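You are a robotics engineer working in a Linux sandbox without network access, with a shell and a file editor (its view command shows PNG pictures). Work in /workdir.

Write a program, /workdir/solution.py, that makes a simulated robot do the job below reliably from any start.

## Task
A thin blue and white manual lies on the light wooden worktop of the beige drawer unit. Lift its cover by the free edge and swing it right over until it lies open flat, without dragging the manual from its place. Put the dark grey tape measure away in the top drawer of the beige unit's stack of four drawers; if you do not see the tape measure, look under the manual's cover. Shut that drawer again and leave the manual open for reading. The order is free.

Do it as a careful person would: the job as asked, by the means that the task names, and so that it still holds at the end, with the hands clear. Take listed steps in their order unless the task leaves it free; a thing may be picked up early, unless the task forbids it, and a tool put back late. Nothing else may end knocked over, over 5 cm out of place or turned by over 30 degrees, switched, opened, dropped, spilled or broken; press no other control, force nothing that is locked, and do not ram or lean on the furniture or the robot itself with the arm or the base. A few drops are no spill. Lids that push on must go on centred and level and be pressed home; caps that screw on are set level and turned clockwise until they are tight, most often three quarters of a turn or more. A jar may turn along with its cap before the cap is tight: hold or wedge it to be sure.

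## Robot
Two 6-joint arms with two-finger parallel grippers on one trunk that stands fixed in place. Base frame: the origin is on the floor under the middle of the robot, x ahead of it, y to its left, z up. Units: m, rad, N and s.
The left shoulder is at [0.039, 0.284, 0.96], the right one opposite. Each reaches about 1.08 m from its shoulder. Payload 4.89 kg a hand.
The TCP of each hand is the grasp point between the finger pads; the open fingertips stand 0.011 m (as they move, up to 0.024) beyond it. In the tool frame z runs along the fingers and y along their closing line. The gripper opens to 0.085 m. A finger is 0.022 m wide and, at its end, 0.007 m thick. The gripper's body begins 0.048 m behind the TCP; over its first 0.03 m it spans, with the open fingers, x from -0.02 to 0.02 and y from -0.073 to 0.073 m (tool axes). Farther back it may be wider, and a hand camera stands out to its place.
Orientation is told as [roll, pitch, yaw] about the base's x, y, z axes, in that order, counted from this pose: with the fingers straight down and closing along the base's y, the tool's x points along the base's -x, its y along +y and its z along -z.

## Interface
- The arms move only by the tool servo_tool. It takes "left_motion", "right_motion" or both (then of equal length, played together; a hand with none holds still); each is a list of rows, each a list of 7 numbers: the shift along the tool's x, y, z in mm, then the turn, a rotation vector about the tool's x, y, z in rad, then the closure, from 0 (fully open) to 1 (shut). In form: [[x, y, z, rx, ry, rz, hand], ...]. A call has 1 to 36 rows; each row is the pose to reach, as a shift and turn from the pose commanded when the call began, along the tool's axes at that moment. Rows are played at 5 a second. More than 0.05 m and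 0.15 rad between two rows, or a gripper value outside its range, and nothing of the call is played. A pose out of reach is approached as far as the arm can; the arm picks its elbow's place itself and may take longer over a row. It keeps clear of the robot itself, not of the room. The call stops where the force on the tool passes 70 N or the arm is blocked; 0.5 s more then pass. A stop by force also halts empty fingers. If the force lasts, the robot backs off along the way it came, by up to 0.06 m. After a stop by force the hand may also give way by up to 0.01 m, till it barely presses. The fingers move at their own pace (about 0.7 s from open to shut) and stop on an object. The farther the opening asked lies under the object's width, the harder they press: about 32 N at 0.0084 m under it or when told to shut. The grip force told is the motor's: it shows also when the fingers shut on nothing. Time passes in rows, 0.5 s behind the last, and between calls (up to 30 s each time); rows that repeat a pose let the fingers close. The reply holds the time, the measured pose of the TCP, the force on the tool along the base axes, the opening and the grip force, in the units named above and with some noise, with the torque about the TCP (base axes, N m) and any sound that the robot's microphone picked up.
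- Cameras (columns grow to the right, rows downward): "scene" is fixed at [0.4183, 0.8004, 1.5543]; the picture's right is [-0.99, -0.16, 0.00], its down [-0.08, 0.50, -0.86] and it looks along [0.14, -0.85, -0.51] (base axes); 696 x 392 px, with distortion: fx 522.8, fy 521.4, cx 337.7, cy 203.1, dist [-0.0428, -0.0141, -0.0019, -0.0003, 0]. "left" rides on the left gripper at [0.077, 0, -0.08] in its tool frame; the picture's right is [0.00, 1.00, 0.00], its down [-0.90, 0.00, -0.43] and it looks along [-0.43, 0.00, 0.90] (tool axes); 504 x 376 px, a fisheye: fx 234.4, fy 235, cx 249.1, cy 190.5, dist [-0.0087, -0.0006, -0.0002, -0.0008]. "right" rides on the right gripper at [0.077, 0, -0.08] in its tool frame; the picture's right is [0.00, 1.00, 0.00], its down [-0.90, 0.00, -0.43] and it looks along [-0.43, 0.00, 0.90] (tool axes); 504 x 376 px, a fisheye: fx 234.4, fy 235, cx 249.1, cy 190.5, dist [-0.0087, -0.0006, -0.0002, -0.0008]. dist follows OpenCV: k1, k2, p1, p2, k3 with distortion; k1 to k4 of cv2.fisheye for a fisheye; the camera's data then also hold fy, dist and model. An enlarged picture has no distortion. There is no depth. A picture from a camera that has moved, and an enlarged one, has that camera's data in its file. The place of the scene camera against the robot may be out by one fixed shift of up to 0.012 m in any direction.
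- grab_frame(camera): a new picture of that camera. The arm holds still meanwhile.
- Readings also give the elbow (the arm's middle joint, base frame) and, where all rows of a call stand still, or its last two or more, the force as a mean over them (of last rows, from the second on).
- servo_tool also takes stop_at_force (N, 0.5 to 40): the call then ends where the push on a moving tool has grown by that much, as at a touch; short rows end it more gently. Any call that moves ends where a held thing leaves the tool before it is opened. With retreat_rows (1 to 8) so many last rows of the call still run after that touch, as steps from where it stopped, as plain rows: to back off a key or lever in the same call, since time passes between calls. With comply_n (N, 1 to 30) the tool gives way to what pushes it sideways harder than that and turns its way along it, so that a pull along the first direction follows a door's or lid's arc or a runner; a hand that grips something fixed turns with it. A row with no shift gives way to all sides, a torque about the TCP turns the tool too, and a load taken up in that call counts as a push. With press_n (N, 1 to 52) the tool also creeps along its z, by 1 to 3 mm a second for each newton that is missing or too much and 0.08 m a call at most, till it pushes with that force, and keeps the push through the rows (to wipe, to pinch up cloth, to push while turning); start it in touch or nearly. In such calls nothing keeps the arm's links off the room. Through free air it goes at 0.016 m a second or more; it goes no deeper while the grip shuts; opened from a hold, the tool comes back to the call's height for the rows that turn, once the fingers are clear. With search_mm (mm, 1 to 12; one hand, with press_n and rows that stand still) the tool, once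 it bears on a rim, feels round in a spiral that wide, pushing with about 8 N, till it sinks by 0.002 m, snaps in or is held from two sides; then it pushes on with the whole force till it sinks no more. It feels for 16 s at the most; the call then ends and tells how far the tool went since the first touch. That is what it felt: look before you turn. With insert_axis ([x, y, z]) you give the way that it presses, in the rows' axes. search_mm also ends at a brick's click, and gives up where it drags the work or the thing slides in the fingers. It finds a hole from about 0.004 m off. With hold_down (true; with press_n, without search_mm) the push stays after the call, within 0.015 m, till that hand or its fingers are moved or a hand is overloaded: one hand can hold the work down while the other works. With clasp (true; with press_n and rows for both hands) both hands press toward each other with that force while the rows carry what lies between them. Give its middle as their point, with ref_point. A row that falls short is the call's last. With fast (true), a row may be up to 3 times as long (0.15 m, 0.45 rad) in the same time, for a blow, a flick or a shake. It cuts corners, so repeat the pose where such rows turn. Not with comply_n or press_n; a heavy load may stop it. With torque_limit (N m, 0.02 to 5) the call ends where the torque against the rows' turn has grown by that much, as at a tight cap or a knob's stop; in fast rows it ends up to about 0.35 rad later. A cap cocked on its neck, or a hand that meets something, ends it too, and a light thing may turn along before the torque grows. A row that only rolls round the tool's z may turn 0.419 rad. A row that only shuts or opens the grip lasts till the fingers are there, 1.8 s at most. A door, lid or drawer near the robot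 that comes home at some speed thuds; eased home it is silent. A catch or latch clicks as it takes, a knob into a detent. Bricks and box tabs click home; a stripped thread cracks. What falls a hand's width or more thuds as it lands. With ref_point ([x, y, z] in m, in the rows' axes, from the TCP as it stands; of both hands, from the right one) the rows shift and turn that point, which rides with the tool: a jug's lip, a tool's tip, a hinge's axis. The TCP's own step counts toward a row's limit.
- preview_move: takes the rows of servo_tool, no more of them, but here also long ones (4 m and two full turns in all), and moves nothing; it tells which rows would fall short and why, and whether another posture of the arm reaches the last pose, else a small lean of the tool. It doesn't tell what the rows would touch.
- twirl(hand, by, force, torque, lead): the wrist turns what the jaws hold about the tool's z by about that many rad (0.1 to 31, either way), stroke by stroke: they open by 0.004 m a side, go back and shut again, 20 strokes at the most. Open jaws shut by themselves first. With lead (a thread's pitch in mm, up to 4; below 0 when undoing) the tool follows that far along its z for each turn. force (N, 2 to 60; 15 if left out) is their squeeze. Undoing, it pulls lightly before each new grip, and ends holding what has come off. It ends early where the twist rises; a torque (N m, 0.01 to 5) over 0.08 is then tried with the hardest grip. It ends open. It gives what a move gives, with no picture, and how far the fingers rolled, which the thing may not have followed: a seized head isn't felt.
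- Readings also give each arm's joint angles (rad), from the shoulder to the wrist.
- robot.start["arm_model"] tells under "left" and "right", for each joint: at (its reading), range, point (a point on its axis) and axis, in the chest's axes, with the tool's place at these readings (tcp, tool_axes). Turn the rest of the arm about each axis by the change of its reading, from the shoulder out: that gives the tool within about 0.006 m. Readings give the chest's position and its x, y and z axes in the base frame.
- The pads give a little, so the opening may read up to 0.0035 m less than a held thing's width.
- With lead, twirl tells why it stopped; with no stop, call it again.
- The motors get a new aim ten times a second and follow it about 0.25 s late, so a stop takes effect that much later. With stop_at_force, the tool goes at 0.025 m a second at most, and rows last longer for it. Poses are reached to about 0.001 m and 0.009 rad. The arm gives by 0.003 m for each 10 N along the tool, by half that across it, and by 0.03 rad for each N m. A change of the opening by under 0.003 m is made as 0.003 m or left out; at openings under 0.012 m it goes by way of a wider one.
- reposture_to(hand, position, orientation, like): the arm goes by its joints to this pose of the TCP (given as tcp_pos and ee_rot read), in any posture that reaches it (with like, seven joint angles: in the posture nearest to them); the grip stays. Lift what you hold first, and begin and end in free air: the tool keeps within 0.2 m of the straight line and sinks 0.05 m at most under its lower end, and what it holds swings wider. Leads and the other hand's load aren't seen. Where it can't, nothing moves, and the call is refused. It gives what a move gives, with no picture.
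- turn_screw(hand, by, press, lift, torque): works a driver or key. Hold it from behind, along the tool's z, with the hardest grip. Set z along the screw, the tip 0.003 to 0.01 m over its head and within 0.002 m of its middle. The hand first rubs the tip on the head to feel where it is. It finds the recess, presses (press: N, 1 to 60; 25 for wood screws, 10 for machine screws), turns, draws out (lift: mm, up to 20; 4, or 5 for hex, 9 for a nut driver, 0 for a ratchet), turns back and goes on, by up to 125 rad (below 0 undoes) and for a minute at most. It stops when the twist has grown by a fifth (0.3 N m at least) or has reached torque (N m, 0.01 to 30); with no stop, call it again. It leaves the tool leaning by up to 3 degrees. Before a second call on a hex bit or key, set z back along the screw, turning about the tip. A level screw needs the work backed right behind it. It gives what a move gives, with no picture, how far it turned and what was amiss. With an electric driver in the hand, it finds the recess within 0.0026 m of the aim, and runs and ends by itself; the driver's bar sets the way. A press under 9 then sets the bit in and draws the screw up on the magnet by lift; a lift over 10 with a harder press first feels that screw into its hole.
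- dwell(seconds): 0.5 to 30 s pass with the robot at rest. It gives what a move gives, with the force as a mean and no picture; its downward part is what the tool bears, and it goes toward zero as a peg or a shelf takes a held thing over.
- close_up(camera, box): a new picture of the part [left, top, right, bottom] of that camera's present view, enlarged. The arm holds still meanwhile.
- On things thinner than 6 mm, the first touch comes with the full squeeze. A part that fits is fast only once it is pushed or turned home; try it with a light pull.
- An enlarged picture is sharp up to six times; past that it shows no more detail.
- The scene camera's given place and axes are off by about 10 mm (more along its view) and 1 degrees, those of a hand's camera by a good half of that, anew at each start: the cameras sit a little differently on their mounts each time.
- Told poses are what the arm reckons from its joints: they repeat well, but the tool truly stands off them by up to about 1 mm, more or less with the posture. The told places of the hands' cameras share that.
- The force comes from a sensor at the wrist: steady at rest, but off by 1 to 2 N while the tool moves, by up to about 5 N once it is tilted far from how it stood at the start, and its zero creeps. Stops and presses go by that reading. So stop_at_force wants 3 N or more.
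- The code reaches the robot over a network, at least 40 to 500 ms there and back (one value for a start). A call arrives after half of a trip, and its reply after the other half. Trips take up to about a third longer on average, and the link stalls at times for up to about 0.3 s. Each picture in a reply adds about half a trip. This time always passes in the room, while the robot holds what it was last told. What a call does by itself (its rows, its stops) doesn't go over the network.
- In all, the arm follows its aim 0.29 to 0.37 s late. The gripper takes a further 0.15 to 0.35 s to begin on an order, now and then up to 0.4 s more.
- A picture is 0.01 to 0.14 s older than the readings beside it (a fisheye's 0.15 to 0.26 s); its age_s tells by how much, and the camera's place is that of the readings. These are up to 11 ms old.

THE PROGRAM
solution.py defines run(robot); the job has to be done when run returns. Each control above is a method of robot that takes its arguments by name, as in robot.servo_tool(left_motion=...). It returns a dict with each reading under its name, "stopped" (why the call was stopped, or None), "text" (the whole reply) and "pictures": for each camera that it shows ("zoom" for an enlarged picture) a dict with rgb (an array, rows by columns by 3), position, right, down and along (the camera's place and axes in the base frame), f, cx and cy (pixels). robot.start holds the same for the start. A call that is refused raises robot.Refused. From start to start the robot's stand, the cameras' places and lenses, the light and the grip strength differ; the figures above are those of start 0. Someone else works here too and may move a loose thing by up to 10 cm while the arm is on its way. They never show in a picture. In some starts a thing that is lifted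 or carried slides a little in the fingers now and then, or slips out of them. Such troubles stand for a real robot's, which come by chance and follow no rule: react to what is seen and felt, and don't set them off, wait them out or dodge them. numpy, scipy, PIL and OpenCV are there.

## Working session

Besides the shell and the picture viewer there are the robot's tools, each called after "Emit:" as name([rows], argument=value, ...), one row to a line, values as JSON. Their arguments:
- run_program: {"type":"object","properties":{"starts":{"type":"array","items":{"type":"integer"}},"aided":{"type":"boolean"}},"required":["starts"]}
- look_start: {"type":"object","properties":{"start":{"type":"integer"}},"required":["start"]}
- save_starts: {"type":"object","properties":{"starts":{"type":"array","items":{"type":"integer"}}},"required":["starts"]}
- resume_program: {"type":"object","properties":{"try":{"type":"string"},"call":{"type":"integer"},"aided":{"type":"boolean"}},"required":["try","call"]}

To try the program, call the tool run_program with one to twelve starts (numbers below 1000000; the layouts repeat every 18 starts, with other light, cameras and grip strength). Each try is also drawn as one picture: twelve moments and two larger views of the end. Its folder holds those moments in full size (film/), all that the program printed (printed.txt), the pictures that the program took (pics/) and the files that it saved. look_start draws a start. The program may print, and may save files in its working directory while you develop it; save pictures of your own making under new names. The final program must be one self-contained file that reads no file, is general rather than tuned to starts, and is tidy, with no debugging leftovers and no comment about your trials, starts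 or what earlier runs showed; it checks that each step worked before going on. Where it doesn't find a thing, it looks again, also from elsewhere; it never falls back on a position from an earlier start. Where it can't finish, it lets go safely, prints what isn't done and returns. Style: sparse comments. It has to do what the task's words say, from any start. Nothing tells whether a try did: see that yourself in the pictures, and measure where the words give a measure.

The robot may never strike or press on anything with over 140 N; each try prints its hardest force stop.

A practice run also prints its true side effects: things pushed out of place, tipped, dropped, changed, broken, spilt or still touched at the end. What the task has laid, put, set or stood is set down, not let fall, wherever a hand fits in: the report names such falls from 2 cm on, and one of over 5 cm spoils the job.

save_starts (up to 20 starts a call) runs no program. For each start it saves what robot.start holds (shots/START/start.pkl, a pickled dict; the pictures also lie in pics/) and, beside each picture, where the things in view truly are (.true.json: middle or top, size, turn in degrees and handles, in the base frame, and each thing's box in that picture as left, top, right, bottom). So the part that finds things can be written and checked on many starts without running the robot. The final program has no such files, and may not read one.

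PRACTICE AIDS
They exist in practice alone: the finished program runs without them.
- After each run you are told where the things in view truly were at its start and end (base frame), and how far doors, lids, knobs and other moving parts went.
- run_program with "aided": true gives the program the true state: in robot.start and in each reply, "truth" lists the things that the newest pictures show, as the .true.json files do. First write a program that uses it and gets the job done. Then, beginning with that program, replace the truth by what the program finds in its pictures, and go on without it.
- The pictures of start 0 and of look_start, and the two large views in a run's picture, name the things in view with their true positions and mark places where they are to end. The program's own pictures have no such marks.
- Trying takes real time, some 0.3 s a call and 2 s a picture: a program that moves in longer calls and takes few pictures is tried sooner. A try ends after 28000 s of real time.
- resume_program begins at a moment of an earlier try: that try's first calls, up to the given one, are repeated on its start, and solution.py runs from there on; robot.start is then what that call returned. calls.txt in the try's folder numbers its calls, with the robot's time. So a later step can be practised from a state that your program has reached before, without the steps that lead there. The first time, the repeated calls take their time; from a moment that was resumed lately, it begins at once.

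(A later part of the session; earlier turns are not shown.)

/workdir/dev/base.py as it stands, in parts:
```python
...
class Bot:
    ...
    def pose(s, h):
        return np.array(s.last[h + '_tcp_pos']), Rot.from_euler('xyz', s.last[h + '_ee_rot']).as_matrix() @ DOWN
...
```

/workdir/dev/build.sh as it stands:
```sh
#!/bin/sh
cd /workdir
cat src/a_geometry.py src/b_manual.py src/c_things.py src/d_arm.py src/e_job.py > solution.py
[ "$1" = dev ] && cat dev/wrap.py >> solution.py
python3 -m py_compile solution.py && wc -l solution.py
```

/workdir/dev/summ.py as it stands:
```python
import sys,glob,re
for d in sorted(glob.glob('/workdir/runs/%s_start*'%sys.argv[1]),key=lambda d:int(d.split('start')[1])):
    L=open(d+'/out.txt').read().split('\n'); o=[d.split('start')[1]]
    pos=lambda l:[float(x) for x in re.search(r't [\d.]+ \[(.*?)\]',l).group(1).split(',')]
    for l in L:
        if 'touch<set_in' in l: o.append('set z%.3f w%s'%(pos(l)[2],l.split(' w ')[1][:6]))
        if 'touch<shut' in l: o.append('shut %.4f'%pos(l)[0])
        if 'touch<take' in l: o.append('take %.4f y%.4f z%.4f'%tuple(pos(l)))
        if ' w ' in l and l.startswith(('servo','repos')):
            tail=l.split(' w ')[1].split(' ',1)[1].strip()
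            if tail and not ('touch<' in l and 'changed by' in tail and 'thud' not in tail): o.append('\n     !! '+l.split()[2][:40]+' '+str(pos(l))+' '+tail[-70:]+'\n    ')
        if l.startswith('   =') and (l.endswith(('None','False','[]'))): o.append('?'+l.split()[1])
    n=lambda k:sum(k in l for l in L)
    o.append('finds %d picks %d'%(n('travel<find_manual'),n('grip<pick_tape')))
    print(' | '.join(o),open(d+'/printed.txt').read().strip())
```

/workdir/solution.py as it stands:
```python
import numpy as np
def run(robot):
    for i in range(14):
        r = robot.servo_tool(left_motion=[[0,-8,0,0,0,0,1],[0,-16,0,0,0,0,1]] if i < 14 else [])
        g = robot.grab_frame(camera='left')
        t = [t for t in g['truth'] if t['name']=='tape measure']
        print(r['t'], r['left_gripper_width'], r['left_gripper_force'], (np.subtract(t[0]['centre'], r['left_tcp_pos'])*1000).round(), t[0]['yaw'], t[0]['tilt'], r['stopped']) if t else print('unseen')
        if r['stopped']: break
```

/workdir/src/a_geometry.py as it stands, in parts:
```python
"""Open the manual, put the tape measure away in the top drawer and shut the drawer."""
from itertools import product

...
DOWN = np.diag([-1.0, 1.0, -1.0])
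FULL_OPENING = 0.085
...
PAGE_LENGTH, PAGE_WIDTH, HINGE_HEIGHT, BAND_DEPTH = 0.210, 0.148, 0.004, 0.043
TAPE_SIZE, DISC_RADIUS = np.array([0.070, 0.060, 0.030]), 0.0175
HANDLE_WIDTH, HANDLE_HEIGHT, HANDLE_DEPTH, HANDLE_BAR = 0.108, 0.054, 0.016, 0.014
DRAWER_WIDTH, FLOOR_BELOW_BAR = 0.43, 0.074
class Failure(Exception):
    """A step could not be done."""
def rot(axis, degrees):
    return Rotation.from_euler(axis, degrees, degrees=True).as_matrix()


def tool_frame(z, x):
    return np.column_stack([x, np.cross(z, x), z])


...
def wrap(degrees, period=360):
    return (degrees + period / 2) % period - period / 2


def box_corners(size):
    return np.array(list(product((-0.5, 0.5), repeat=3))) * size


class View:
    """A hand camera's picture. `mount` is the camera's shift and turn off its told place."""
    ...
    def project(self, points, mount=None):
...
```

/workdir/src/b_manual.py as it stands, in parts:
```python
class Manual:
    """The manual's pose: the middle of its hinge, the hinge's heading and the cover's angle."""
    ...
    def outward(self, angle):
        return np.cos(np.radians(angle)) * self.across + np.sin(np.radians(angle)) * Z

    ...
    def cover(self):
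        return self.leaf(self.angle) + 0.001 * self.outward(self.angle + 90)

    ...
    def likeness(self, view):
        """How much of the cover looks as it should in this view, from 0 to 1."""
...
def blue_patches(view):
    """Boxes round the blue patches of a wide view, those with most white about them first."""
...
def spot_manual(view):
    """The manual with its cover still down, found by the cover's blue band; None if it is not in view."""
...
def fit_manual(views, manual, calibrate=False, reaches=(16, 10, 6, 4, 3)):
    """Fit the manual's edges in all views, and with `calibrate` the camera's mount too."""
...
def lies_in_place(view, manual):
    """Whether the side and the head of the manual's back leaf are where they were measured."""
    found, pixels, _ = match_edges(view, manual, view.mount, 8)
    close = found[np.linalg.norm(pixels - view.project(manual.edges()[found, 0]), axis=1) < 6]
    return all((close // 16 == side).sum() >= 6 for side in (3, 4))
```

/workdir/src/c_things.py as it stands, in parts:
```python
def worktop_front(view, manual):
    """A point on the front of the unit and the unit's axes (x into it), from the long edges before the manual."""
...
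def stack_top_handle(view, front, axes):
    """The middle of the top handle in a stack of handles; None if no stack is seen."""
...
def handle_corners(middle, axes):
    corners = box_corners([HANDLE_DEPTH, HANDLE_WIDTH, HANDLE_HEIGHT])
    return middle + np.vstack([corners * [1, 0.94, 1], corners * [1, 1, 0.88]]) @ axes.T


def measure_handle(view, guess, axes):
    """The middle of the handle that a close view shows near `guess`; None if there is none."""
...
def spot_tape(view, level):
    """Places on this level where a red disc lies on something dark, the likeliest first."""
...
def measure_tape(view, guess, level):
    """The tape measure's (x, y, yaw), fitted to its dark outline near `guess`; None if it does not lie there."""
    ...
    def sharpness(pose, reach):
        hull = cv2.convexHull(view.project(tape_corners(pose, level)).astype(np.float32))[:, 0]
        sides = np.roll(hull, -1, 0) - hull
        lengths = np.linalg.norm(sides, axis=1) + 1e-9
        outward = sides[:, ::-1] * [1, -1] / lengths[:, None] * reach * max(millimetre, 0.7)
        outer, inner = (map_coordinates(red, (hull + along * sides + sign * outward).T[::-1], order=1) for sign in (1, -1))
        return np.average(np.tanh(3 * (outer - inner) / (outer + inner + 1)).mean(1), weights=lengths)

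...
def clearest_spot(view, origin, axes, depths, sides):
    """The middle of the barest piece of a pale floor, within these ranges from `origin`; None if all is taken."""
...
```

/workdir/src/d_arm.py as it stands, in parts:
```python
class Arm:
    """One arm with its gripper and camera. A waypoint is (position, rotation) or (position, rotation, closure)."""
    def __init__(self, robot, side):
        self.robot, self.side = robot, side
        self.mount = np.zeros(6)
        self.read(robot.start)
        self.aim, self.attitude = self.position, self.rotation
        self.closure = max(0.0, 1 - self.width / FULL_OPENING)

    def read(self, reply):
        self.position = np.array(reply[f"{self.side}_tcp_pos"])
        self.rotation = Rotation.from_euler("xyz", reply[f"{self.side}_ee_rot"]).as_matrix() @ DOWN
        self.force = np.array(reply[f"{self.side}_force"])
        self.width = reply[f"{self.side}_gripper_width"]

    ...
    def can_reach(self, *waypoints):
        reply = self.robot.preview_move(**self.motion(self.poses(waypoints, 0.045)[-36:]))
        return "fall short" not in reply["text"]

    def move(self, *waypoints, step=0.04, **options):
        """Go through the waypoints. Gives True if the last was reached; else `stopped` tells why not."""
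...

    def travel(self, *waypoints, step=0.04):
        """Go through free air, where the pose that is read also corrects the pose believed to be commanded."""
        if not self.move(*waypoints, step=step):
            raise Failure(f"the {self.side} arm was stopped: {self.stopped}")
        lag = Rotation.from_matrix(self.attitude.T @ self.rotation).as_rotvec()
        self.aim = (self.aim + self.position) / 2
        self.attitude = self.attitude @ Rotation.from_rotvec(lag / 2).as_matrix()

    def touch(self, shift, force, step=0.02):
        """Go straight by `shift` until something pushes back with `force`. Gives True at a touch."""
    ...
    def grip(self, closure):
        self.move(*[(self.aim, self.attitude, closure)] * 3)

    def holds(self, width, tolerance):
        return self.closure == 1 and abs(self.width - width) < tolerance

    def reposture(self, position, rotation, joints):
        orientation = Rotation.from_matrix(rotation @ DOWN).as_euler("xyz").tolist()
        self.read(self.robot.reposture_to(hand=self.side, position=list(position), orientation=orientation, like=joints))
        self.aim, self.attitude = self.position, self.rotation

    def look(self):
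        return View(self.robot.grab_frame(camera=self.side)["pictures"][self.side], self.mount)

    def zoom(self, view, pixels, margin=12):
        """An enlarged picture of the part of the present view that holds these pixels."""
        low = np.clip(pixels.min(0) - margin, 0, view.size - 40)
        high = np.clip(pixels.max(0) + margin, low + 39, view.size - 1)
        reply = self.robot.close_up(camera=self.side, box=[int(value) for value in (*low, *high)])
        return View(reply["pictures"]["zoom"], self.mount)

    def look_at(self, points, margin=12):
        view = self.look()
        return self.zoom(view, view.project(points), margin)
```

```bash
cd /workdir && cp -r src /tmp/src_v1 && python3 - <<'EOF'
import re
p='src/d_arm.py'; s=open(p).read()
s=s.replace('''    def zoom(self, view, pixels, margin=12):''','''    def look_from(self, places, rotation):
        """Go in turn to each of the places that is in reach, and give its view."""
        for place in places:
            if self.can_reach((place, rotation)):
                self.travel((place, rotation, 0))
                yield self.look()

    def zoom(self, view, pixels, margin=12):''')
s=s.replace('''        self.closure = max(0.0, 1 - self.width / FULL_OPENING)
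''','''        self.closure = max(0.0, 1 - self.width / FULL_OPENING)
        self.stopped = None
''')
open(p,'w').write(s)
EOF
cat > src/e_job.py <<'EOF'


class Job:
    """The left hand works the manual and the tape measure, the right hand the drawer."""

    OVERLOOK = rot("y", -15) @ DOWN
    LEFT_LOOKOUTS = np.array([[0.52, 0.22, 1.2], [0.56, 0.05, 1.22], [0.56, 0.40, 1.22], [0.66, 0.16, 1.16]])
    RIGHT_LOOKOUTS = np.array([[0.42, -0.20, 1.15], [0.42, -0.06, 1.10], [0.42, -0.38, 1.10]])
    LEVEL_POSITION, LEVEL_JOINTS = [0.5, -0.2, 1.05], [0.35, 0.1, 0.0, 2.1, 0.7, -1.9, -1.57]
    ROUND_BAR, NEAR_BAR, ROUND_TAPE = 0.64, 0.74, 0.05
    TAPE_GRIP_HEIGHT = 0.026
    OFF_CATCH, LEAST_OPENING, OPENING = 0.04, 0.26, 0.28

    def __init__(self, robot):
        self.left, self.right = Arm(robot, "left"), Arm(robot, "right")
        self.manual = self.survey = self.front = self.axes = self.into = self.bar = self.shut_at = None
        self.opening = 0.0
        self.drawer_moved = False

    # The manual

    def open_manual(self):
        for _ in range(5):
            self.find_manual()
            if self.pinch_cover():
                self.swing_cover()
                if self.lies_open():
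                    return
        raise Failure("the cover does not lie open")

    def find_manual(self):
        for self.survey in self.left.look_from([*self.LEFT_LOOKOUTS] * 2, self.OVERLOOK):
            for box in blue_patches(self.survey)[:3]:
                view = self.left.zoom(self.survey, box, 0)
                manual = spot_manual(view)
                if manual:
                    if self.measure_manual(fit_manual([view], manual)[0]):
                        return
                    break
        raise Failure("the manual is not to be seen")

    def measure_manual(self, manual):
        """Fit the manual in three views from different sides, which also calibrates the left camera."""
        views = []
        for offset, turn in (([-0.12, -0.08, 0.16], rot("x", 15) @ rot("y", -20)),
                             ([-0.11, 0.0, 0.17], rot("z", -40) @ rot("y", -15)),
                             ([-0.10, 0.08, 0.14], rot("x", -40) @ rot("y", -25))):
            for view in self.left.look_from([manual.cover().mean(0) + offset], turn @ DOWN):
                views.append(self.left.zoom(view, view.project(manual.corners()), 20))
        if len(views) < 2:
            return False
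        manual, mount, agreement = fit_manual(views, manual, True, (30, 20, 12, 8, 5, 4, 3))
        if agreement < 0.7:
            return False
        self.manual, self.left.mount, self.survey.mount = manual, mount, mount
        return True

    def on_cover(self, angle, radius=PAGE_WIDTH - 0.002):
        """The hand's pose for a pinch on the free edge, with the cover at this angle."""
        manual = self.manual
        position = manual.hinge - 0.05 * manual.along + radius * manual.outward(angle) + 0.001 * Z
        return position, manual.axes @ rot("x", angle - 90) @ rot("y", -30) @ DOWN

    def pinch_cover(self):
        arm, angle = self.left, self.manual.angle
        if angle < 15:
            raise Failure("there is no room for a finger under the cover")
        ready, rotation = self.on_cover(angle, PAGE_WIDTH + 0.052)
        ready = ready - 0.03 * self.manual.along
        arm.travel((ready, rotation, 0.5))
        if lies_in_place(arm.look(), self.manual):
            if arm.move(self.on_cover(angle), step=0.015, stop_at_force=6):
                arm.move(*[(arm.aim, rotation, closure) for closure in (0.6, 0.7, 0.8, 0.9, 1, 1, 1)])
                if arm.holds(0.003, 0.0023):
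                    return True
            arm.grip(0.5)
        arm.travel((ready, rotation), (ready + 0.12 * Z, rotation))
        return False

    def swing_cover(self):
        """Swing the cover past upright, then let it down on one open finger."""
        arm, manual = self.left, self.manual
        swung = arm.move(*[self.on_cover(angle) for angle in np.linspace(manual.angle, 120, 24)])
        arm.grip(0.8)
        rotation = arm.attitude
        if swung:
            aside = rotation[:, 1] * FULL_OPENING / 2

            def lowered(angle, closure=0.0):
                return self.on_cover(angle, PAGE_WIDTH - 0.005)[0] + aside * (1 - closure), rotation, closure

            swung = arm.move(*[lowered(120, closure) for closure in np.linspace(0.7, 0, 8)],
                             *[lowered(angle) for angle in np.linspace(120, 173, 16)])
        if swung:
            arm.move((arm.aim - 0.025 * manual.across, rotation), step=0.004)
            arm.travel((arm.aim + 0.1 * Z - 0.03 * manual.along, rotation))
        else:
            clear = arm.aim - 0.05 * arm.attitude[:, 2]
            arm.travel((clear, arm.attitude), (clear + 0.08 * Z, arm.attitude))

    def lies_open(self):
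        manual = Manual([*self.manual.pose[:4], 178])
        for wide in self.left.look_from(manual.hinge + [[-0.06, 0.03, 0.2], [-0.12, -0.04, 0.22]], self.OVERLOOK):
            view = self.left.zoom(wide, wide.project(manual.corners()), 25)
            seen, _, agreement = fit_manual([view], manual, reaches=(24, 16, 10, 6, 4, 3))
            if agreement > 0.55 and seen.angle > 171 and seen.likeness(view) > 0.7:
                return True
        return False

    def leave_manual(self):
        if self.manual:
            still_open = self.lies_open()
            self.left.travel((self.LEFT_LOOKOUTS[0], self.OVERLOOK))
            if not still_open:
                raise Failure("the manual is not seen lying open")

    # The drawer

    def open_drawer(self):
        handle = self.find_handle()
        self.right.reposture(self.LEVEL_POSITION, self.facing_drawer(0), self.LEVEL_JOINTS)
        for attempt, brace in enumerate((0.007, 0.012, 0.017, 0.017)):
            rolls = (180, 90, 0, 90, 180) if attempt else (0, 90, 180)
            self.bar = self.measure_bar(handle - 0.008 * attempt * self.into, rolls)
            if self.bar is None:
                continue
            if self.take_handle() and self.pull_off_catch(brace) and self.pull_drawer():
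                return
            self.shut_drawer()
            self.right.travel((self.bar - 0.1 * self.into, self.facing_drawer()))
        raise Failure("the drawer did not come open")

    def find_handle(self):
        views = chain([self.survey], self.left.look_from(self.LEFT_LOOKOUTS, self.OVERLOOK))
        unit = next(filter(None, (worktop_front(view, self.manual) for view in views)), None)
        if unit is None:
            raise Failure("the front of the unit is not to be seen")
        self.front, self.axes = unit
        self.into = self.axes[:, 0]
        for view in self.right.look_from(self.RIGHT_LOOKOUTS, self.OVERLOOK):
            handle = stack_top_handle(view, self.front, self.axes)
            if handle is not None:
                return handle
        raise Failure("the stack of four drawers is not to be seen")

    def facing_drawer(self, roll=180, tilt=0):
        """The hand's rotation toward the drawer; at a roll of 0 or 180 the fingers close vertically."""
        return self.axes @ rot("y", tilt) @ rot("x", roll) @ tool_frame(X, Y)

    def measure_bar(self, handle, rolls):
        """The handle's upper bar, from two views half a turn apart, in which the camera's mount error cancels."""
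        stand = handle - 0.16 * self.into + 0.015 * Z
        middles = []
        for roll in rolls:
            self.right.travel((stand, self.facing_drawer(roll), 0))
            if roll % 180 == 0:
                view = self.right.look_at(handle_corners(handle, self.axes), 40)
                middles.append(measure_handle(view, handle, self.axes))
        if any(middle is None for middle in middles) or np.linalg.norm(middles[0] - middles[1]) > 0.05:
            return None
        return np.mean(middles, 0) + (HANDLE_HEIGHT - HANDLE_BAR) / 2 * Z

    def take_handle(self):
        """Feel for the drawer's front, then for the end of the handle's recess, and pinch the bar there."""
        arm = self.right
        arm.travel((self.bar - 0.075 * self.into, self.facing_drawer(), self.ROUND_BAR))
        if not arm.touch(0.08 * self.into, 5):
            return False
        self.shut_at = arm.position
        arm.shift(-0.0015 * self.into)
        arm.grip(self.NEAR_BAR)
        if arm.touch(-0.045 * self.axes[:, 1], 5) and self.grip_bar():
            return True
        arm.grip(self.ROUND_BAR)
        return False

    def grip_bar(self):
        self.right.grip(1)
        return self.right.holds(HANDLE_BAR, 0.004)

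    def gap(self):
        """How far the hand at the bar stands from its place at the shut drawer."""
        return (self.shut_at - self.right.position) @ self.into

    def pull_off_catch(self, brace):
        """The catch may be stronger than the pinch: a finger braced on the end of the recess adds friction."""
        arm, aside = self.right, -brace * self.axes[:, 1]
        self.drawer_moved = True
        if not all(arm.shift(shift, step=0.0015) for shift in (aside, -self.OFF_CATCH * self.into, -aside)):
            return False
        if not arm.holds(HANDLE_BAR, 0.004):
            return False
        arm.grip(self.NEAR_BAR)
        return arm.move((self.shut_at - self.gap() * self.into, self.facing_drawer()), step=0.01)

    def pull_drawer(self):
        """Pull in short stretches that give way sideways; near the trunk the hand has to tilt."""
        arm, into = self.right, self.into
        self.opening, tilt, at_rest = self.OFF_CATCH, 0, arm.force
        held = self.grip_bar()
        while held and self.opening < self.OPENING - 0.005:
            stretch = min(0.05, self.OPENING - self.opening)
            push = arm.force - at_rest
            shift = -stretch * into + 0.0001 * (push - into * (push @ into))
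            if arm.can_reach((arm.aim + shift - 0.01 * into, arm.attitude)):
                held = arm.shift(shift, step=0.01) and arm.holds(HANDLE_BAR, 0.004)
                self.opening += stretch
            elif self.opening > self.LEAST_OPENING or tilt > 15:
                break
            else:
                tilt = 20 if tilt else 13
                self.tilt_at_bar(tilt)
                at_rest = arm.force
                held = self.grip_bar()
        arm.grip(self.ROUND_BAR)
        return held and self.opening > self.LEAST_OPENING

    def tilt_at_bar(self, tilt):
        """Open the hand and tilt it about its fingertips."""
        arm, rotation = self.right, self.facing_drawer(tilt=tilt)
        arm.grip(self.ROUND_BAR)
        tips = arm.aim + 0.016 * arm.attitude[:, 2] - 0.003 * self.into
        arm.travel((tips - 0.016 * rotation[:, 2], rotation))

    def shut_drawer(self):
        """Push the drawer in, and hold its bar for the last part, where the catch would slam it."""
        if not self.drawer_moved:
            return
        arm, into, level = self.right, self.into, self.facing_drawer()
        arm.grip(self.ROUND_BAR)
        if self.gap() > 0.12:
            arm.shift(0.015 * into, step=0.004)
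            arm.shift((self.gap() - 0.1) * into, step=0.01)
        self.tilt_at_bar(0)
        arm.move((self.shut_at - self.gap() * into, level), step=0.005)
        if self.gap() > self.OFF_CATCH and self.grip_bar():
            if arm.move((self.shut_at - self.OFF_CATCH * into, level), step=0.008):
                arm.move((self.shut_at - 0.005 * into, level), step=0.001)
        arm.grip(self.ROUND_BAR)
        for force in (15, 30, 40):
            if arm.touch((self.gap() + 0.02) * into, force, step=0.002) and self.gap() < 0.002:
                self.drawer_moved = False
                break
        arm.travel((arm.aim - 0.12 * into, arm.attitude))
        if self.drawer_moved:
            raise Failure("the drawer does not go home")

    # The tape measure

    def stow_tape(self):
        if self.manual is None:
            raise Failure("the worktop is not known")
        if self.find_tape() is None:
            raise Failure("the tape measure is not to be seen")
        self.open_drawer()
        spot = self.find_spot()
        for _ in range(8):
            tape = self.find_tape()
            if tape is not None and self.pick_tape(tape):
                self.set_in_drawer(spot)
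            self.let_go()
            over_drawer = (self.left.position - self.front) @ self.into < 0.05
            if (over_drawer or tape is None) and self.tape_in_drawer():
                return
            if tape is None:
                break
        raise Failure("the tape measure is not seen in the drawer")

    def find_tape(self):
        level = self.manual.hinge[2]
        offsets = [[-0.06, 0.04, 0.2], [-0.18, -0.12, 0.22], [-0.16, 0.2, 0.22], [-0.22, -0.28, 0.2]]
        for view in self.left.look_from(self.manual.hinge + offsets, self.OVERLOOK):
            for guess in spot_tape(view, level)[:3]:
                zoomed = self.left.zoom(view, view.project(guess + box_corners([0.12, 0.12, 0.04])))
                tape = measure_tape(zoomed, guess, level)
                if tape is not None:
                    return tape
        return None

    def pick_tape(self, tape):
        """Hover until the tape measure is seen right under the hand, then take it by two sides and lift it."""
        arm, level = self.left, self.manual.hinge[2]
        height = (level + self.TAPE_GRIP_HEIGHT) * Z
        for _ in range(3):
            rotation = rot("z", wrap(tape[2], 90)) @ rot("y", -20) @ DOWN
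            views = arm.look_from([tape * [1, 1, 0] + height - 0.065 * rotation[:, 2]], rotation)
            seen = next((measure_tape(view, guess, level) for view in views for guess in spot_tape(view, level)), None)
            if seen is None:
                return False
            if np.linalg.norm(seen[:2] - tape[:2]) < 0.006 and abs(wrap(seen[2] - tape[2], 90)) < 6:
                if not arm.move((seen * [1, 1, 0] + height, rotation), step=0.02, stop_at_force=6):
                    return False
                arm.grip(1)
                return self.holds_tape() and arm.shift(0.04 * Z, step=0.01) and self.holds_tape()
            tape = seen
        return False

    def holds_tape(self):
        return self.left.holds(TAPE_SIZE[:2].mean(), 0.016)

    def drawer_floor(self):
        """The point of the open drawer's floor level that lies under the handle."""
        depth = (self.shut_at - self.bar) @ self.into + 0.014 - self.opening
        return self.bar + depth * self.into - FLOOR_BELOW_BAR * Z

    def views_into_drawer(self):
        floor = self.drawer_floor()
        corners = floor + (box_corners([0.24, DRAWER_WIDTH, 0]) + 0.15 * X) @ self.axes.T
        places = floor + np.array([[0.18, -0.05, 0.31], [0.18, 0.05, 0.31], [0.1, 0.0, 0.31]]) @ self.axes.T
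        for view in self.left.look_from(places, DOWN):
            yield self.left.zoom(view, view.project(corners))

    def find_spot(self):
        """A bare place that leaves the hand and its camera room from the drawer's walls and the worktop."""
        depths, reach = (0.168, self.opening - 0.085), DRAWER_WIDTH / 2 - 0.095
        for view in self.views_into_drawer():
            spot = clearest_spot(view, self.drawer_floor(), self.axes, depths, (-reach, reach))
            if spot is not None:
                return spot
        raise Failure("no bare place is seen in the drawer")

    def set_in_drawer(self, spot):
        """Carry low over the worktop and the open drawer, never over the room's floor, and lower to a touch."""
        arm = self.left
        rotation, height = self.axes @ rot("y", -20) @ DOWN, arm.aim[2] * Z
        brink = self.bar + 0.05 * self.into
        way = (brink * [1, 1, 0] + height, spot * [1, 1, 0] + height, spot + (self.TAPE_GRIP_HEIGHT + 0.05) * Z)
        if arm.move(*[(place, rotation) for place in way], step=0.025) and arm.touch(-0.075 * Z, 4):
            arm.grip(self.ROUND_TAPE)

    def tape_in_drawer(self):
        floor = self.drawer_floor()
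        for view in self.views_into_drawer():
            for place in spot_tape(view, floor[2]):
                depth, across, _ = (place - floor) @ self.axes
                if 0.03 < depth < 0.4 and abs(across) < DRAWER_WIDTH / 2:
                    return True
        return False

    def let_go(self):
        """Set down what the left hand still holds, and lift the hand clear."""
        arm = self.left
        if arm.closure == 1:
            arm.grip(1)
            if arm.width > 0.02:
                arm.touch(-0.25 * Z, 4)
            arm.grip(self.ROUND_TAPE)
        if self.manual and arm.aim[2] < self.manual.worktop + 0.12:
            arm.shift((self.manual.worktop + 0.13 - arm.aim[2]) * Z)


def run(robot):
    job = Job(robot)
    steps = (("opening the manual", job.open_manual),
             ("putting the tape measure away", job.stow_tape),
             ("shutting the drawer", job.shut_drawer),
             ("leaving the manual open", job.leave_manual))
    for name, step in steps:
        try:
            step()
        except (Failure, robot.Refused) as reason:
            print(f"Not done: {name}: {reason}")
            job.let_go()
EOF
python3 - <<'EOF'
p='/workdir/src/d_arm.py'; s=open(p).read()
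s=s.replace('''    def travel(self, *waypoints, step=0.04):''','''    def shift(self, vector, step=0.04):
        return self.move((self.aim + vector, self.attitude), step=step)

    def travel(self, *waypoints):''').replace("self.move(*waypoints, step=step):\n            raise","self.move(*waypoints):\n            raise")
open(p,'w').write(s)
p='/workdir/src/a_geometry.py'; s=open(p).read()
s=s.replace("from itertools import product","from itertools import chain, product")
open(p,'w').write(s)
EOF
dev/build.sh dev; awk 'length>120{print FILENAME": "FNR": "length}' src/*.py; python3 -m pyflakes solution.py 2>&1 | head
```

```text
917 solution.py
src/c_things.py: 101: 123
src/d_arm.py: 88: 121
python3.13: No module named pyflakes
```

View /workdir/runs/011_start29/film.png

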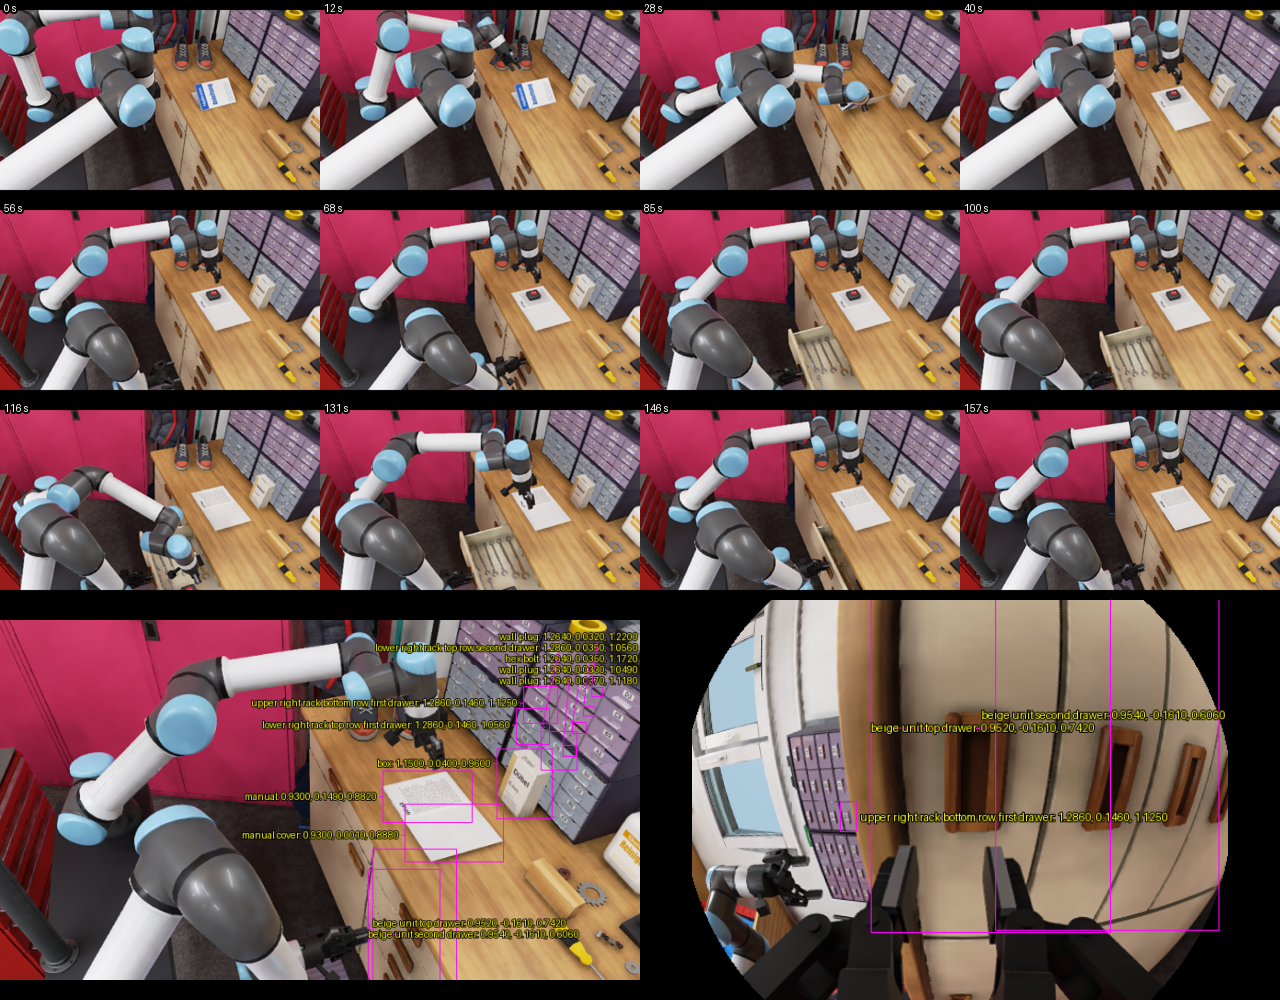

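```bash
cd /workdir && python3 - <<'EOF'
p='src/e_job.py'; s=open(p).read()
s=s.replace('''             ("shutting the drawer", job.shut_drawer),
             ("leaving the manual open", job.leave_manual))''','''             ("leaving the manual open", job.leave_manual),
             ("shutting the drawer", job.shut_drawer))''')
s=s.replace('''        for self.survey in self.left.look_from([*self.LEFT_LOOKOUTS] * 2, self.OVERLOOK):
            for box in blue_patches(self.survey)[:3]:
                view = self.left.zoom(self.survey, box, 0)
                manual = spot_manual(view)
                if manual:
                    if self.measure_manual(fit_manual([view], manual)[0]):
                        return
                    break
''','''        for survey in self.left.look_from(self.LEFT_LOOKOUTS * 2, self.OVERLOOK):
            for box in blue_patches(survey)[:3]:
                view = self.left.zoom(survey, box, 0)
                manual = spot_manual(view)
                if manual:
                    if self.measure_manual(fit_manual([view], manual)[0]):
                        self.survey = View(survey.picture, self.left.mount)
                        return
                    break
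''')
s=s.replace("self.manual, self.left.mount, self.survey.mount = manual, mount, mount","self.manual, self.left.mount = manual, mount")
s=s.replace("LEFT_LOOKOUTS = np.array([[0.52, 0.22, 1.2], [0.56, 0.05, 1.22], [0.56, 0.40, 1.22], [0.66, 0.16, 1.16]])","LEFT_LOOKOUTS = ([0.52, 0.22, 1.2], [0.56, 0.05, 1.22], [0.56, 0.40, 1.22], [0.66, 0.16, 1.16])")
s=s.replace("RIGHT_LOOKOUTS = np.array([[0.42, -0.20, 1.15], [0.42, -0.06, 1.10], [0.42, -0.38, 1.10]])","RIGHT_LOOKOUTS = ([0.42, -0.20, 1.15], [0.42, -0.06, 1.10], [0.42, -0.38, 1.10])")
open(p,'w').write(s)
p='src/c_things.py'; s=open(p).read()
s=s.replace('''        outer, inner = (map_coordinates(red, (hull + along * sides + sign * outward).T[::-1], order=1) for sign in (1, -1))
''','''        rim = hull + along * sides
        outer, inner = (map_coordinates(red, (rim + sign * outward).T[::-1], order=1) for sign in (1, -1))
''')
open(p,'w').write(s)
p='src/d_arm.py'; s=open(p).read()
s=s.replace('''        self.read(self.robot.reposture_to(hand=self.side, position=list(position), orientation=orientation, like=joints))
''','''        self.read(self.robot.reposture_to(hand=self.side, position=position, orientation=orientation, like=joints))
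''')
open(p,'w').write(s)
EOF
dev/build.sh dev
```

```text
919 solution.py
```

Emit:
run_program(starts=[28,33,35])

```text
start 28: the program ran to its end; ended at 174 s after 110 calls; force stops 0; side effects: none; picture: runs/014_start28/film.png
truly, at the start (base frame, m): manual cover middle [0.93, 0.189, 0.924], turned to 32.7 degrees (shut 0.0, open 178.0); beige unit top drawer middle [0.952, -0.111, 0.742], slid to 0.0 (shut 0.0, open 0.4); tape measure middle [0.938, 0.205, 0.899], turned 0.0 degrees
truly, at the end (base frame, m): manual cover middle [0.93, 0.05, 0.888], turned to 178.0 degrees (shut 0.0, open 178.0); beige unit top drawer middle [0.952, -0.111, 0.742], slid to -0.0 (shut 0.0, open 0.4); tape measure middle [0.914, -0.218, 0.728], turned 0.0 degrees; spanner middle [0.875, -0.005, 0.716], turned -92.0 degrees; spanner middle [0.919, -0.01, 0.716], turned -90.0 degrees; spanner middle [0.966, -0.026, 0.716], turned -89.0 degrees; beige unit second drawer middle [0.954, -0.111, 0.606], slid to 0.0 (shut 0.0, open 0.4)
truly, parts that move: manual cover turns from 0 (shut) to 178 (open) degrees: 32.7 at the start, 32.7 to 178 on the way, 178 at the end; beige unit top drawer slides from 0 (shut) to 400 (open) mm: 0 at the start, 0 to 276.3 on the way, -0 at the end; beige unit wide drawer slides from 0 (shut) to 400 (open) mm: 0 at the start, 0 to 0 on the way, 0 at the end; lower left rack third row third drawer slides from 0 (shut) to 122 (open) mm: -0 at the start, -0 to -0 on the way, -0 at the end; lower left rack second row third drawer slides from 0 (shut) to 122 (open) mm: 0 at the start, 0 to 0 on the way, 0 at the end; lower left rack top row third drawer slides from 0 (shut) to 122 (open) mm: -0 at the start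, -0 to -0 on the way, -0 at the end; lower left rack bottom row third drawer slides from 0 (shut) to 122 (open) mm: 0 at the start, 0 to 0 on the way, 0 at the end; lower right rack third row first drawer slides from 0 (shut) to 122 (open) mm: -0 at the start, -0 to -0 on the way, -0 at the end

start 33: the program ran to its end; ended at 176 s after 110 calls; force stops 0; side effects: none; picture: runs/014_start33/film.png
truly, at the start (base frame, m): manual cover middle [0.93, 0.189, 0.924], turned to 32.7 degrees (shut 0.0, open 178.0); beige unit top drawer middle [0.952, -0.111, 0.742], slid to 0.0 (shut 0.0, open 0.4); tape measure middle [0.938, 0.205, 0.899], turned 0.0 degrees
truly, at the end (base frame, m): manual cover middle [0.93, 0.052, 0.888], turned to 178.0 degrees (shut 0.0, open 178.0); beige unit top drawer middle [0.952, -0.111, 0.742], slid to -0.0 (shut 0.0, open 0.4); tape measure middle [0.912, -0.226, 0.728], turned 0.0 degrees; spanner middle [0.875, -0.005, 0.716], turned -92.0 degrees; spanner middle [0.919, -0.01, 0.716], turned -90.0 degrees; spanner middle [0.966, -0.026, 0.716], turned -89.0 degrees; beige unit second drawer middle [0.954, -0.111, 0.606], slid to 0.0 (shut 0.0, open 0.4)
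truly, parts that move: manual cover turns from 0 (shut) to 178 (open) degrees: 32.7 at the start, 32.7 to 178 on the way, 178 at the end; beige unit top drawer slides from 0 (shut) to 400 (open) mm: 0 at the start, 0 to 276 on the way, -0 at the end; beige unit wide drawer slides from 0 (shut) to 400 (open) mm: 0 at the start, 0 to 0 on the way, 0 at the end; lower left rack third row third drawer slides from 0 (shut) to 122 (open) mm: -0 at the start, -0 to -0 on the way, -0 at the end; lower left rack second row third drawer slides from 0 (shut) to 122 (open) mm: 0 at the start, 0 to 0 on the way, 0 at the end; lower left rack top row third drawer slides from 0 (shut) to 122 (open) mm: -0 at the start, -0 to -0 on the way, -0 at the end; lower left rack bottom row third drawer slides from 0 (shut) to 122 (open) mm: 0 at the start, 0 to 0 on the way, 0 at the end; lower right rack third row first drawer slides from 0 (shut) to 122 (open) mm: -0 at the start, -0 to -0 on the way, -0 at the end

start 35: the program ran to its end; ended at 172 s after 110 calls; force stops 0; side effects: none; picture: runs/014_start35/film.png
truly, at the start (base frame, m): manual cover middle [0.93, 0.139, 0.924], turned to 32.7 degrees (shut 0.0, open 178.0); beige unit top drawer middle [0.952, -0.161, 0.742], slid to 0.0 (shut 0.0, open 0.4); tape measure middle [0.938, 0.155, 0.899], turned 0.0 degrees
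truly, at the end (base frame, m): manual cover middle [0.93, 0.002, 0.888], turned to 178.0 degrees (shut 0.0, open 178.0); beige unit top drawer middle [0.952, -0.161, 0.742], slid to -0.0 (shut 0.0, open 0.4); tape measure middle [0.913, -0.27, 0.728], turned 0.0 degrees; spanner middle [0.875, -0.055, 0.716], turned -92.0 degrees; spanner middle [0.919, -0.06, 0.716], turned -90.0 degrees; spanner middle [0.966, -0.076, 0.716], turned -89.0 degrees; beige unit second drawer middle [0.954, -0.161, 0.606], slid to 0.0 (shut 0.0, open 0.4)
truly, parts that move: manual cover turns from 0 (shut) to 178 (open) degrees: 32.7 at the start, 32.7 to 178 on the way, 178 at the end; beige unit top drawer slides from 0 (shut) to 400 (open) mm: 0 at the start, 0 to 276.3 on the way, -0 at the end; beige unit wide drawer slides from 0 (shut) to 400 (open) mm: 0 at the start, 0 to 0 on the way, 0 at the end; lower left rack third row third drawer slides from 0 (shut) to 122 (open) mm: -0 at the start, -0 to -0 on the way, -0 at the end; lower left rack second row third drawer slides from 0 (shut) to 122 (open) mm: 0 at the start, 0 to 0 on the way, 0 at the end; lower left rack top row third drawer slides from 0 (shut) to 122 (open) mm: -0 at the start, -0 to -0 on the way, -0 at the end; lower left rack bottom row third drawer slides from 0 (shut) to 122 (open) mm: 0 at the start, 0 to 0 on the way, 0 at the end; lower right rack third row first drawer slides from 0 (shut) to 122 (open) mm: -0 at the start, -0 to -0 on the way, -0 at the end
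```

```bash
cd /workdir && python3 dev/summ.py 014; sed -n '/take_handle/,$p' runs/014_start28/out.txt | grep right | cut -c1-250
```

```text
28 | take 0.7273 y-0.1082 z0.7867 | take 0.7256 y-0.1379 z0.7872 | set z0.738 w0.0601 | shut 0.7271 | finds 0 picks 1 
33 | take 0.7274 y-0.1118 z0.7867 | take 0.7253 y-0.1379 z0.7868 | set z0.740 w0.0601 | shut 0.7273 | finds 0 picks 1 
35 | take 0.7270 y-0.1598 z0.7872 | take 0.7261 y-0.1879 z0.7875 | set z0.739 w0.06 s | shut 0.7269 | finds 0 picks 1 
servo right move<travel<take_handle<open_drawer<stow_tape t 62.6 [0.6836, -0.1087, 0.7877] rot [-1.569, 0.002, 1.569] F [2.2, -1.2, 0.1] w 0.0307  
servo right move<touch<take_handle<open_drawer<stow_tape t 65.5 [0.7273, -0.1082, 0.7867] rot [-1.571, 0.002, 1.569] F [1.4, -1.4, 0.3] w 0.0307 stopped in row 3 (right hand): the force on the tool changed by as much as was asked; the  
servo right move<shift<take_handle<open_drawer<stow_tape t 66.5 [0.7261, -0.1077, 0.7871] rot [-1.569, 0.002, 1.569] F [2.4, -1.0, 0.5] w 0.0307  
servo right move<grip<take_handle<open_drawer<stow_tape t 68.3 [0.7262, -0.1078, 0.787] rot [-1.569, 0.002, 1.569] F [2.4, -1.0, 0.4] w 0.0216  
servo right move<touch<take_handle<open_drawer<stow_tape t 70.6 [0.7256, -0.1379, 0.7872] rot [-1.569, 0.0, 1.571] F [2.7, 0.4, 0.1] w 0.0216 stopped in row 3 (right hand): the force on the tool changed by as much as was asked; the  
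servo right move<grip<grip_bar<take_handle<open_drawer t 72.4 [0.7264, -0.1377, 0.7873] rot [-1.569, 0.0, 1.569] F [2.8, -2.0, 0.0] w 0.014  
servo right move<shift<pull_off_catch<open_drawer t 74.2 [0.7264, -0.1381, 0.7873] rot [-1.569, 0.0, 1.585] F [4.8, 15.8, 0.1] w 0.014  
servo right move<shift<pull_off_catch<open_drawer t 80.3 [0.6874, -0.1385, 0.7872] rot [-1.569, 0.0, 1.59] F [6.6, 19.1, 0.1] w 0.014  
servo right move<shift<pull_off_catch<open_drawer t 82.1 [0.6869, -0.1382, 0.7872] rot [-1.569, 0.0, 1.577] F [5.5, -0.5, 0.1] w 0.014  
servo right move<grip<pull_off_catch<open_drawer<stow_tape t 84.3 [0.686, -0.1381, 0.7873] rot [-1.569, 0.0, 1.574] F [2.4, -0.5, 0.2] w 0.0216  
servo right move<pull_off_catch<open_drawer<stow_tape t 85.6 [0.6857, -0.1084, 0.7868] rot [-1.571, 0.0, 1.573] F [2.6, -1.0, 0.4] w 0.0216  
servo right move<grip<grip_bar<pull_drawer<open_drawer t 87.4 [0.6858, -0.1085, 0.7872] rot [-1.571, 0.0, 1.573] F [2.5, -1.4, 3.4] w 0.014  
previ right can_reach<pull_drawer<open_drawer<stow_tape every row is in reach
servo right move<shift<pull_drawer<open_drawer<stow_tape t 89.6 [0.6373, -0.1085, 0.7871] rot [-1.571, 0.0, 1.575] F [5.8, -0.1, 0.3] w 0.014  
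previ right can_reach<pull_drawer<open_drawer<stow_tape every row is in reach
servo right move<shift<pull_drawer<open_drawer<stow_tape t 91.7 [0.587, -0.1085, 0.7871] rot [-1.571, 0.0, 1.575] F [4.9, 0.4, 0.4] w 0.014  
previ right can_reach<pull_drawer<open_drawer<stow_tape every row is in reach
servo right move<shift<pull_drawer<open_drawer<stow_tape t 93.9 [0.5373, -0.1086, 0.7872] rot [-1.571, 0.0, 1.575] F [6.3, 0.0, 0.5] w 0.014  
previ right can_reach<pull_drawer<open_drawer<stow_tape every row is in reach
servo right move<shift<pull_drawer<open_drawer<stow_tape t 96.1 [0.4873, -0.1086, 0.787] rot [-1.571, 0.0, 1.575] F [6.4, 0.7, 0.3] w 0.014  
previ right can_reach<pull_drawer<open_drawer<stow_tape right hand would fall short: row 2 (row 2: the arm would meet the robot's body; short by 0.027 m and 0.0 rad; 
servo right move<grip<tilt_at_bar<pull_drawer<open_drawer t 98.0 [0.4862, -0.109, 0.7871] rot [-1.571, 0.0, 1.575] F [2.6, -0.8, 0.4] w 0.0307  
servo right move<travel<tilt_at_bar<pull_drawer<open_drawer t 99.2 [0.4834, -0.1091, 0.7902] rot [-1.342, 0.002, 1.578] F [2.7, -0.9, -0.1] w 0.0307  
servo right move<grip<grip_bar<pull_drawer<open_drawer t 101.2 [0.4839, -0.1092, 0.7916] rot [-1.347, -0.002, 1.576] F [2.5, -1.3, 3.3] w 0.0151  
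previ right can_reach<pull_drawer<open_drawer<stow_tape every row is in reach
servo right move<shift<pull_drawer<open_drawer<stow_tape t 103.3 [0.4454, -0.1092, 0.7914] rot [-1.351, -0.002, 1.576] F [5.9, -1.5, 0.6] w 0.0151  
servo right move<grip<pull_drawer<open_drawer<stow_tape t 105.1 [0.4438, -0.1092, 0.7911] rot [-1.344, 0.003, 1.576] F [2.2, -0.5, 0.4] w 0.0307  
servo right move<grip<shut_drawer t 146.7 [0.4437, -0.109, 0.7911] rot [-1.344, 0.003, 1.576] F [2.1, -0.9, 0.3] w 0.0307  
servo right move<shift<shut_drawer t 148.3 [0.4574, -0.1089, 0.7909] rot [-1.344, 0.005, 1.576] F [-1.9, 0.0, 0.9] w 0.0312  
servo right move<shift<shut_drawer t 152.5 [0.628, -0.1088, 0.7907] rot [-1.344, 0.003, 1.574] F [-1.2, -1.9, 1.7] w 0.0312  
servo right move<grip<tilt_at_bar<shut_drawer t 153.8 [0.628, -0.1088, 0.7907] rot [-1.344, 0.003, 1.574] F [-1.1, -1.9, 1.2] w 0.0312  
servo right move<travel<tilt_at_bar<shut_drawer t 155.0 [0.6255, -0.1079, 0.7878] rot [-1.571, 0.0, 1.572] F [2.0, -0.7, -0.1] w 0.0307  
servo right move<shut_drawer t 155.9 [0.6256, -0.1089, 0.7863] rot [-1.571, 0.0, 1.572] F [2.1, -0.8, 0.1] w 0.0307  
servo right move<grip<grip_bar<shut_drawer t 157.7 [0.6259, -0.1089, 0.787] rot [-1.573, 0.0, 1.572] F [2.7, -0.5, 2.3] w 0.014  
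servo right move<shut_drawer t 160.1 [0.6859, -0.1085, 0.787] rot [-1.573, 0.0, 1.57] F [-0.9, -2.3, 4.4] w 0.014  
servo right move<shut_drawer t 168.1 [0.7214, -0.1088, 0.7871] rot [-1.574, 0.0, 1.57] F [-1.0, -3.2, 4.7] w 0.014  
servo right move<grip<shut_drawer t 170.3 [0.7214, -0.1089, 0.7872] rot [-1.573, 0.0, 1.57] F [1.4, -0.9, 0.2] w 0.0307  
servo right move<touch<shut_drawer t 172.4 [0.7271, -0.1084, 0.7848] rot [-1.573, 0.002, 1.57] F [-2.6, -0.9, -2.3] w 0.0221 stopped in row 7 (right hand): the force on the tool changed by as much as was asked; the  
servo right move<travel<shut_drawer t 174.0 [0.6082, -0.1089, 0.7869] rot [-1.571, 0.002, 1.572] F [2.3, -0.8, 0.3] w 0.0307  
```

```bash
cd /workdir && sed -i 's/arm.move((self.shut_at - 0.005 \* into, level), step=0.001)/arm.move((self.shut_at - 0.001 * into, level), step=0.0012)/' src/e_job.py && dev/build.sh dev
```

```text
919 solution.py
```

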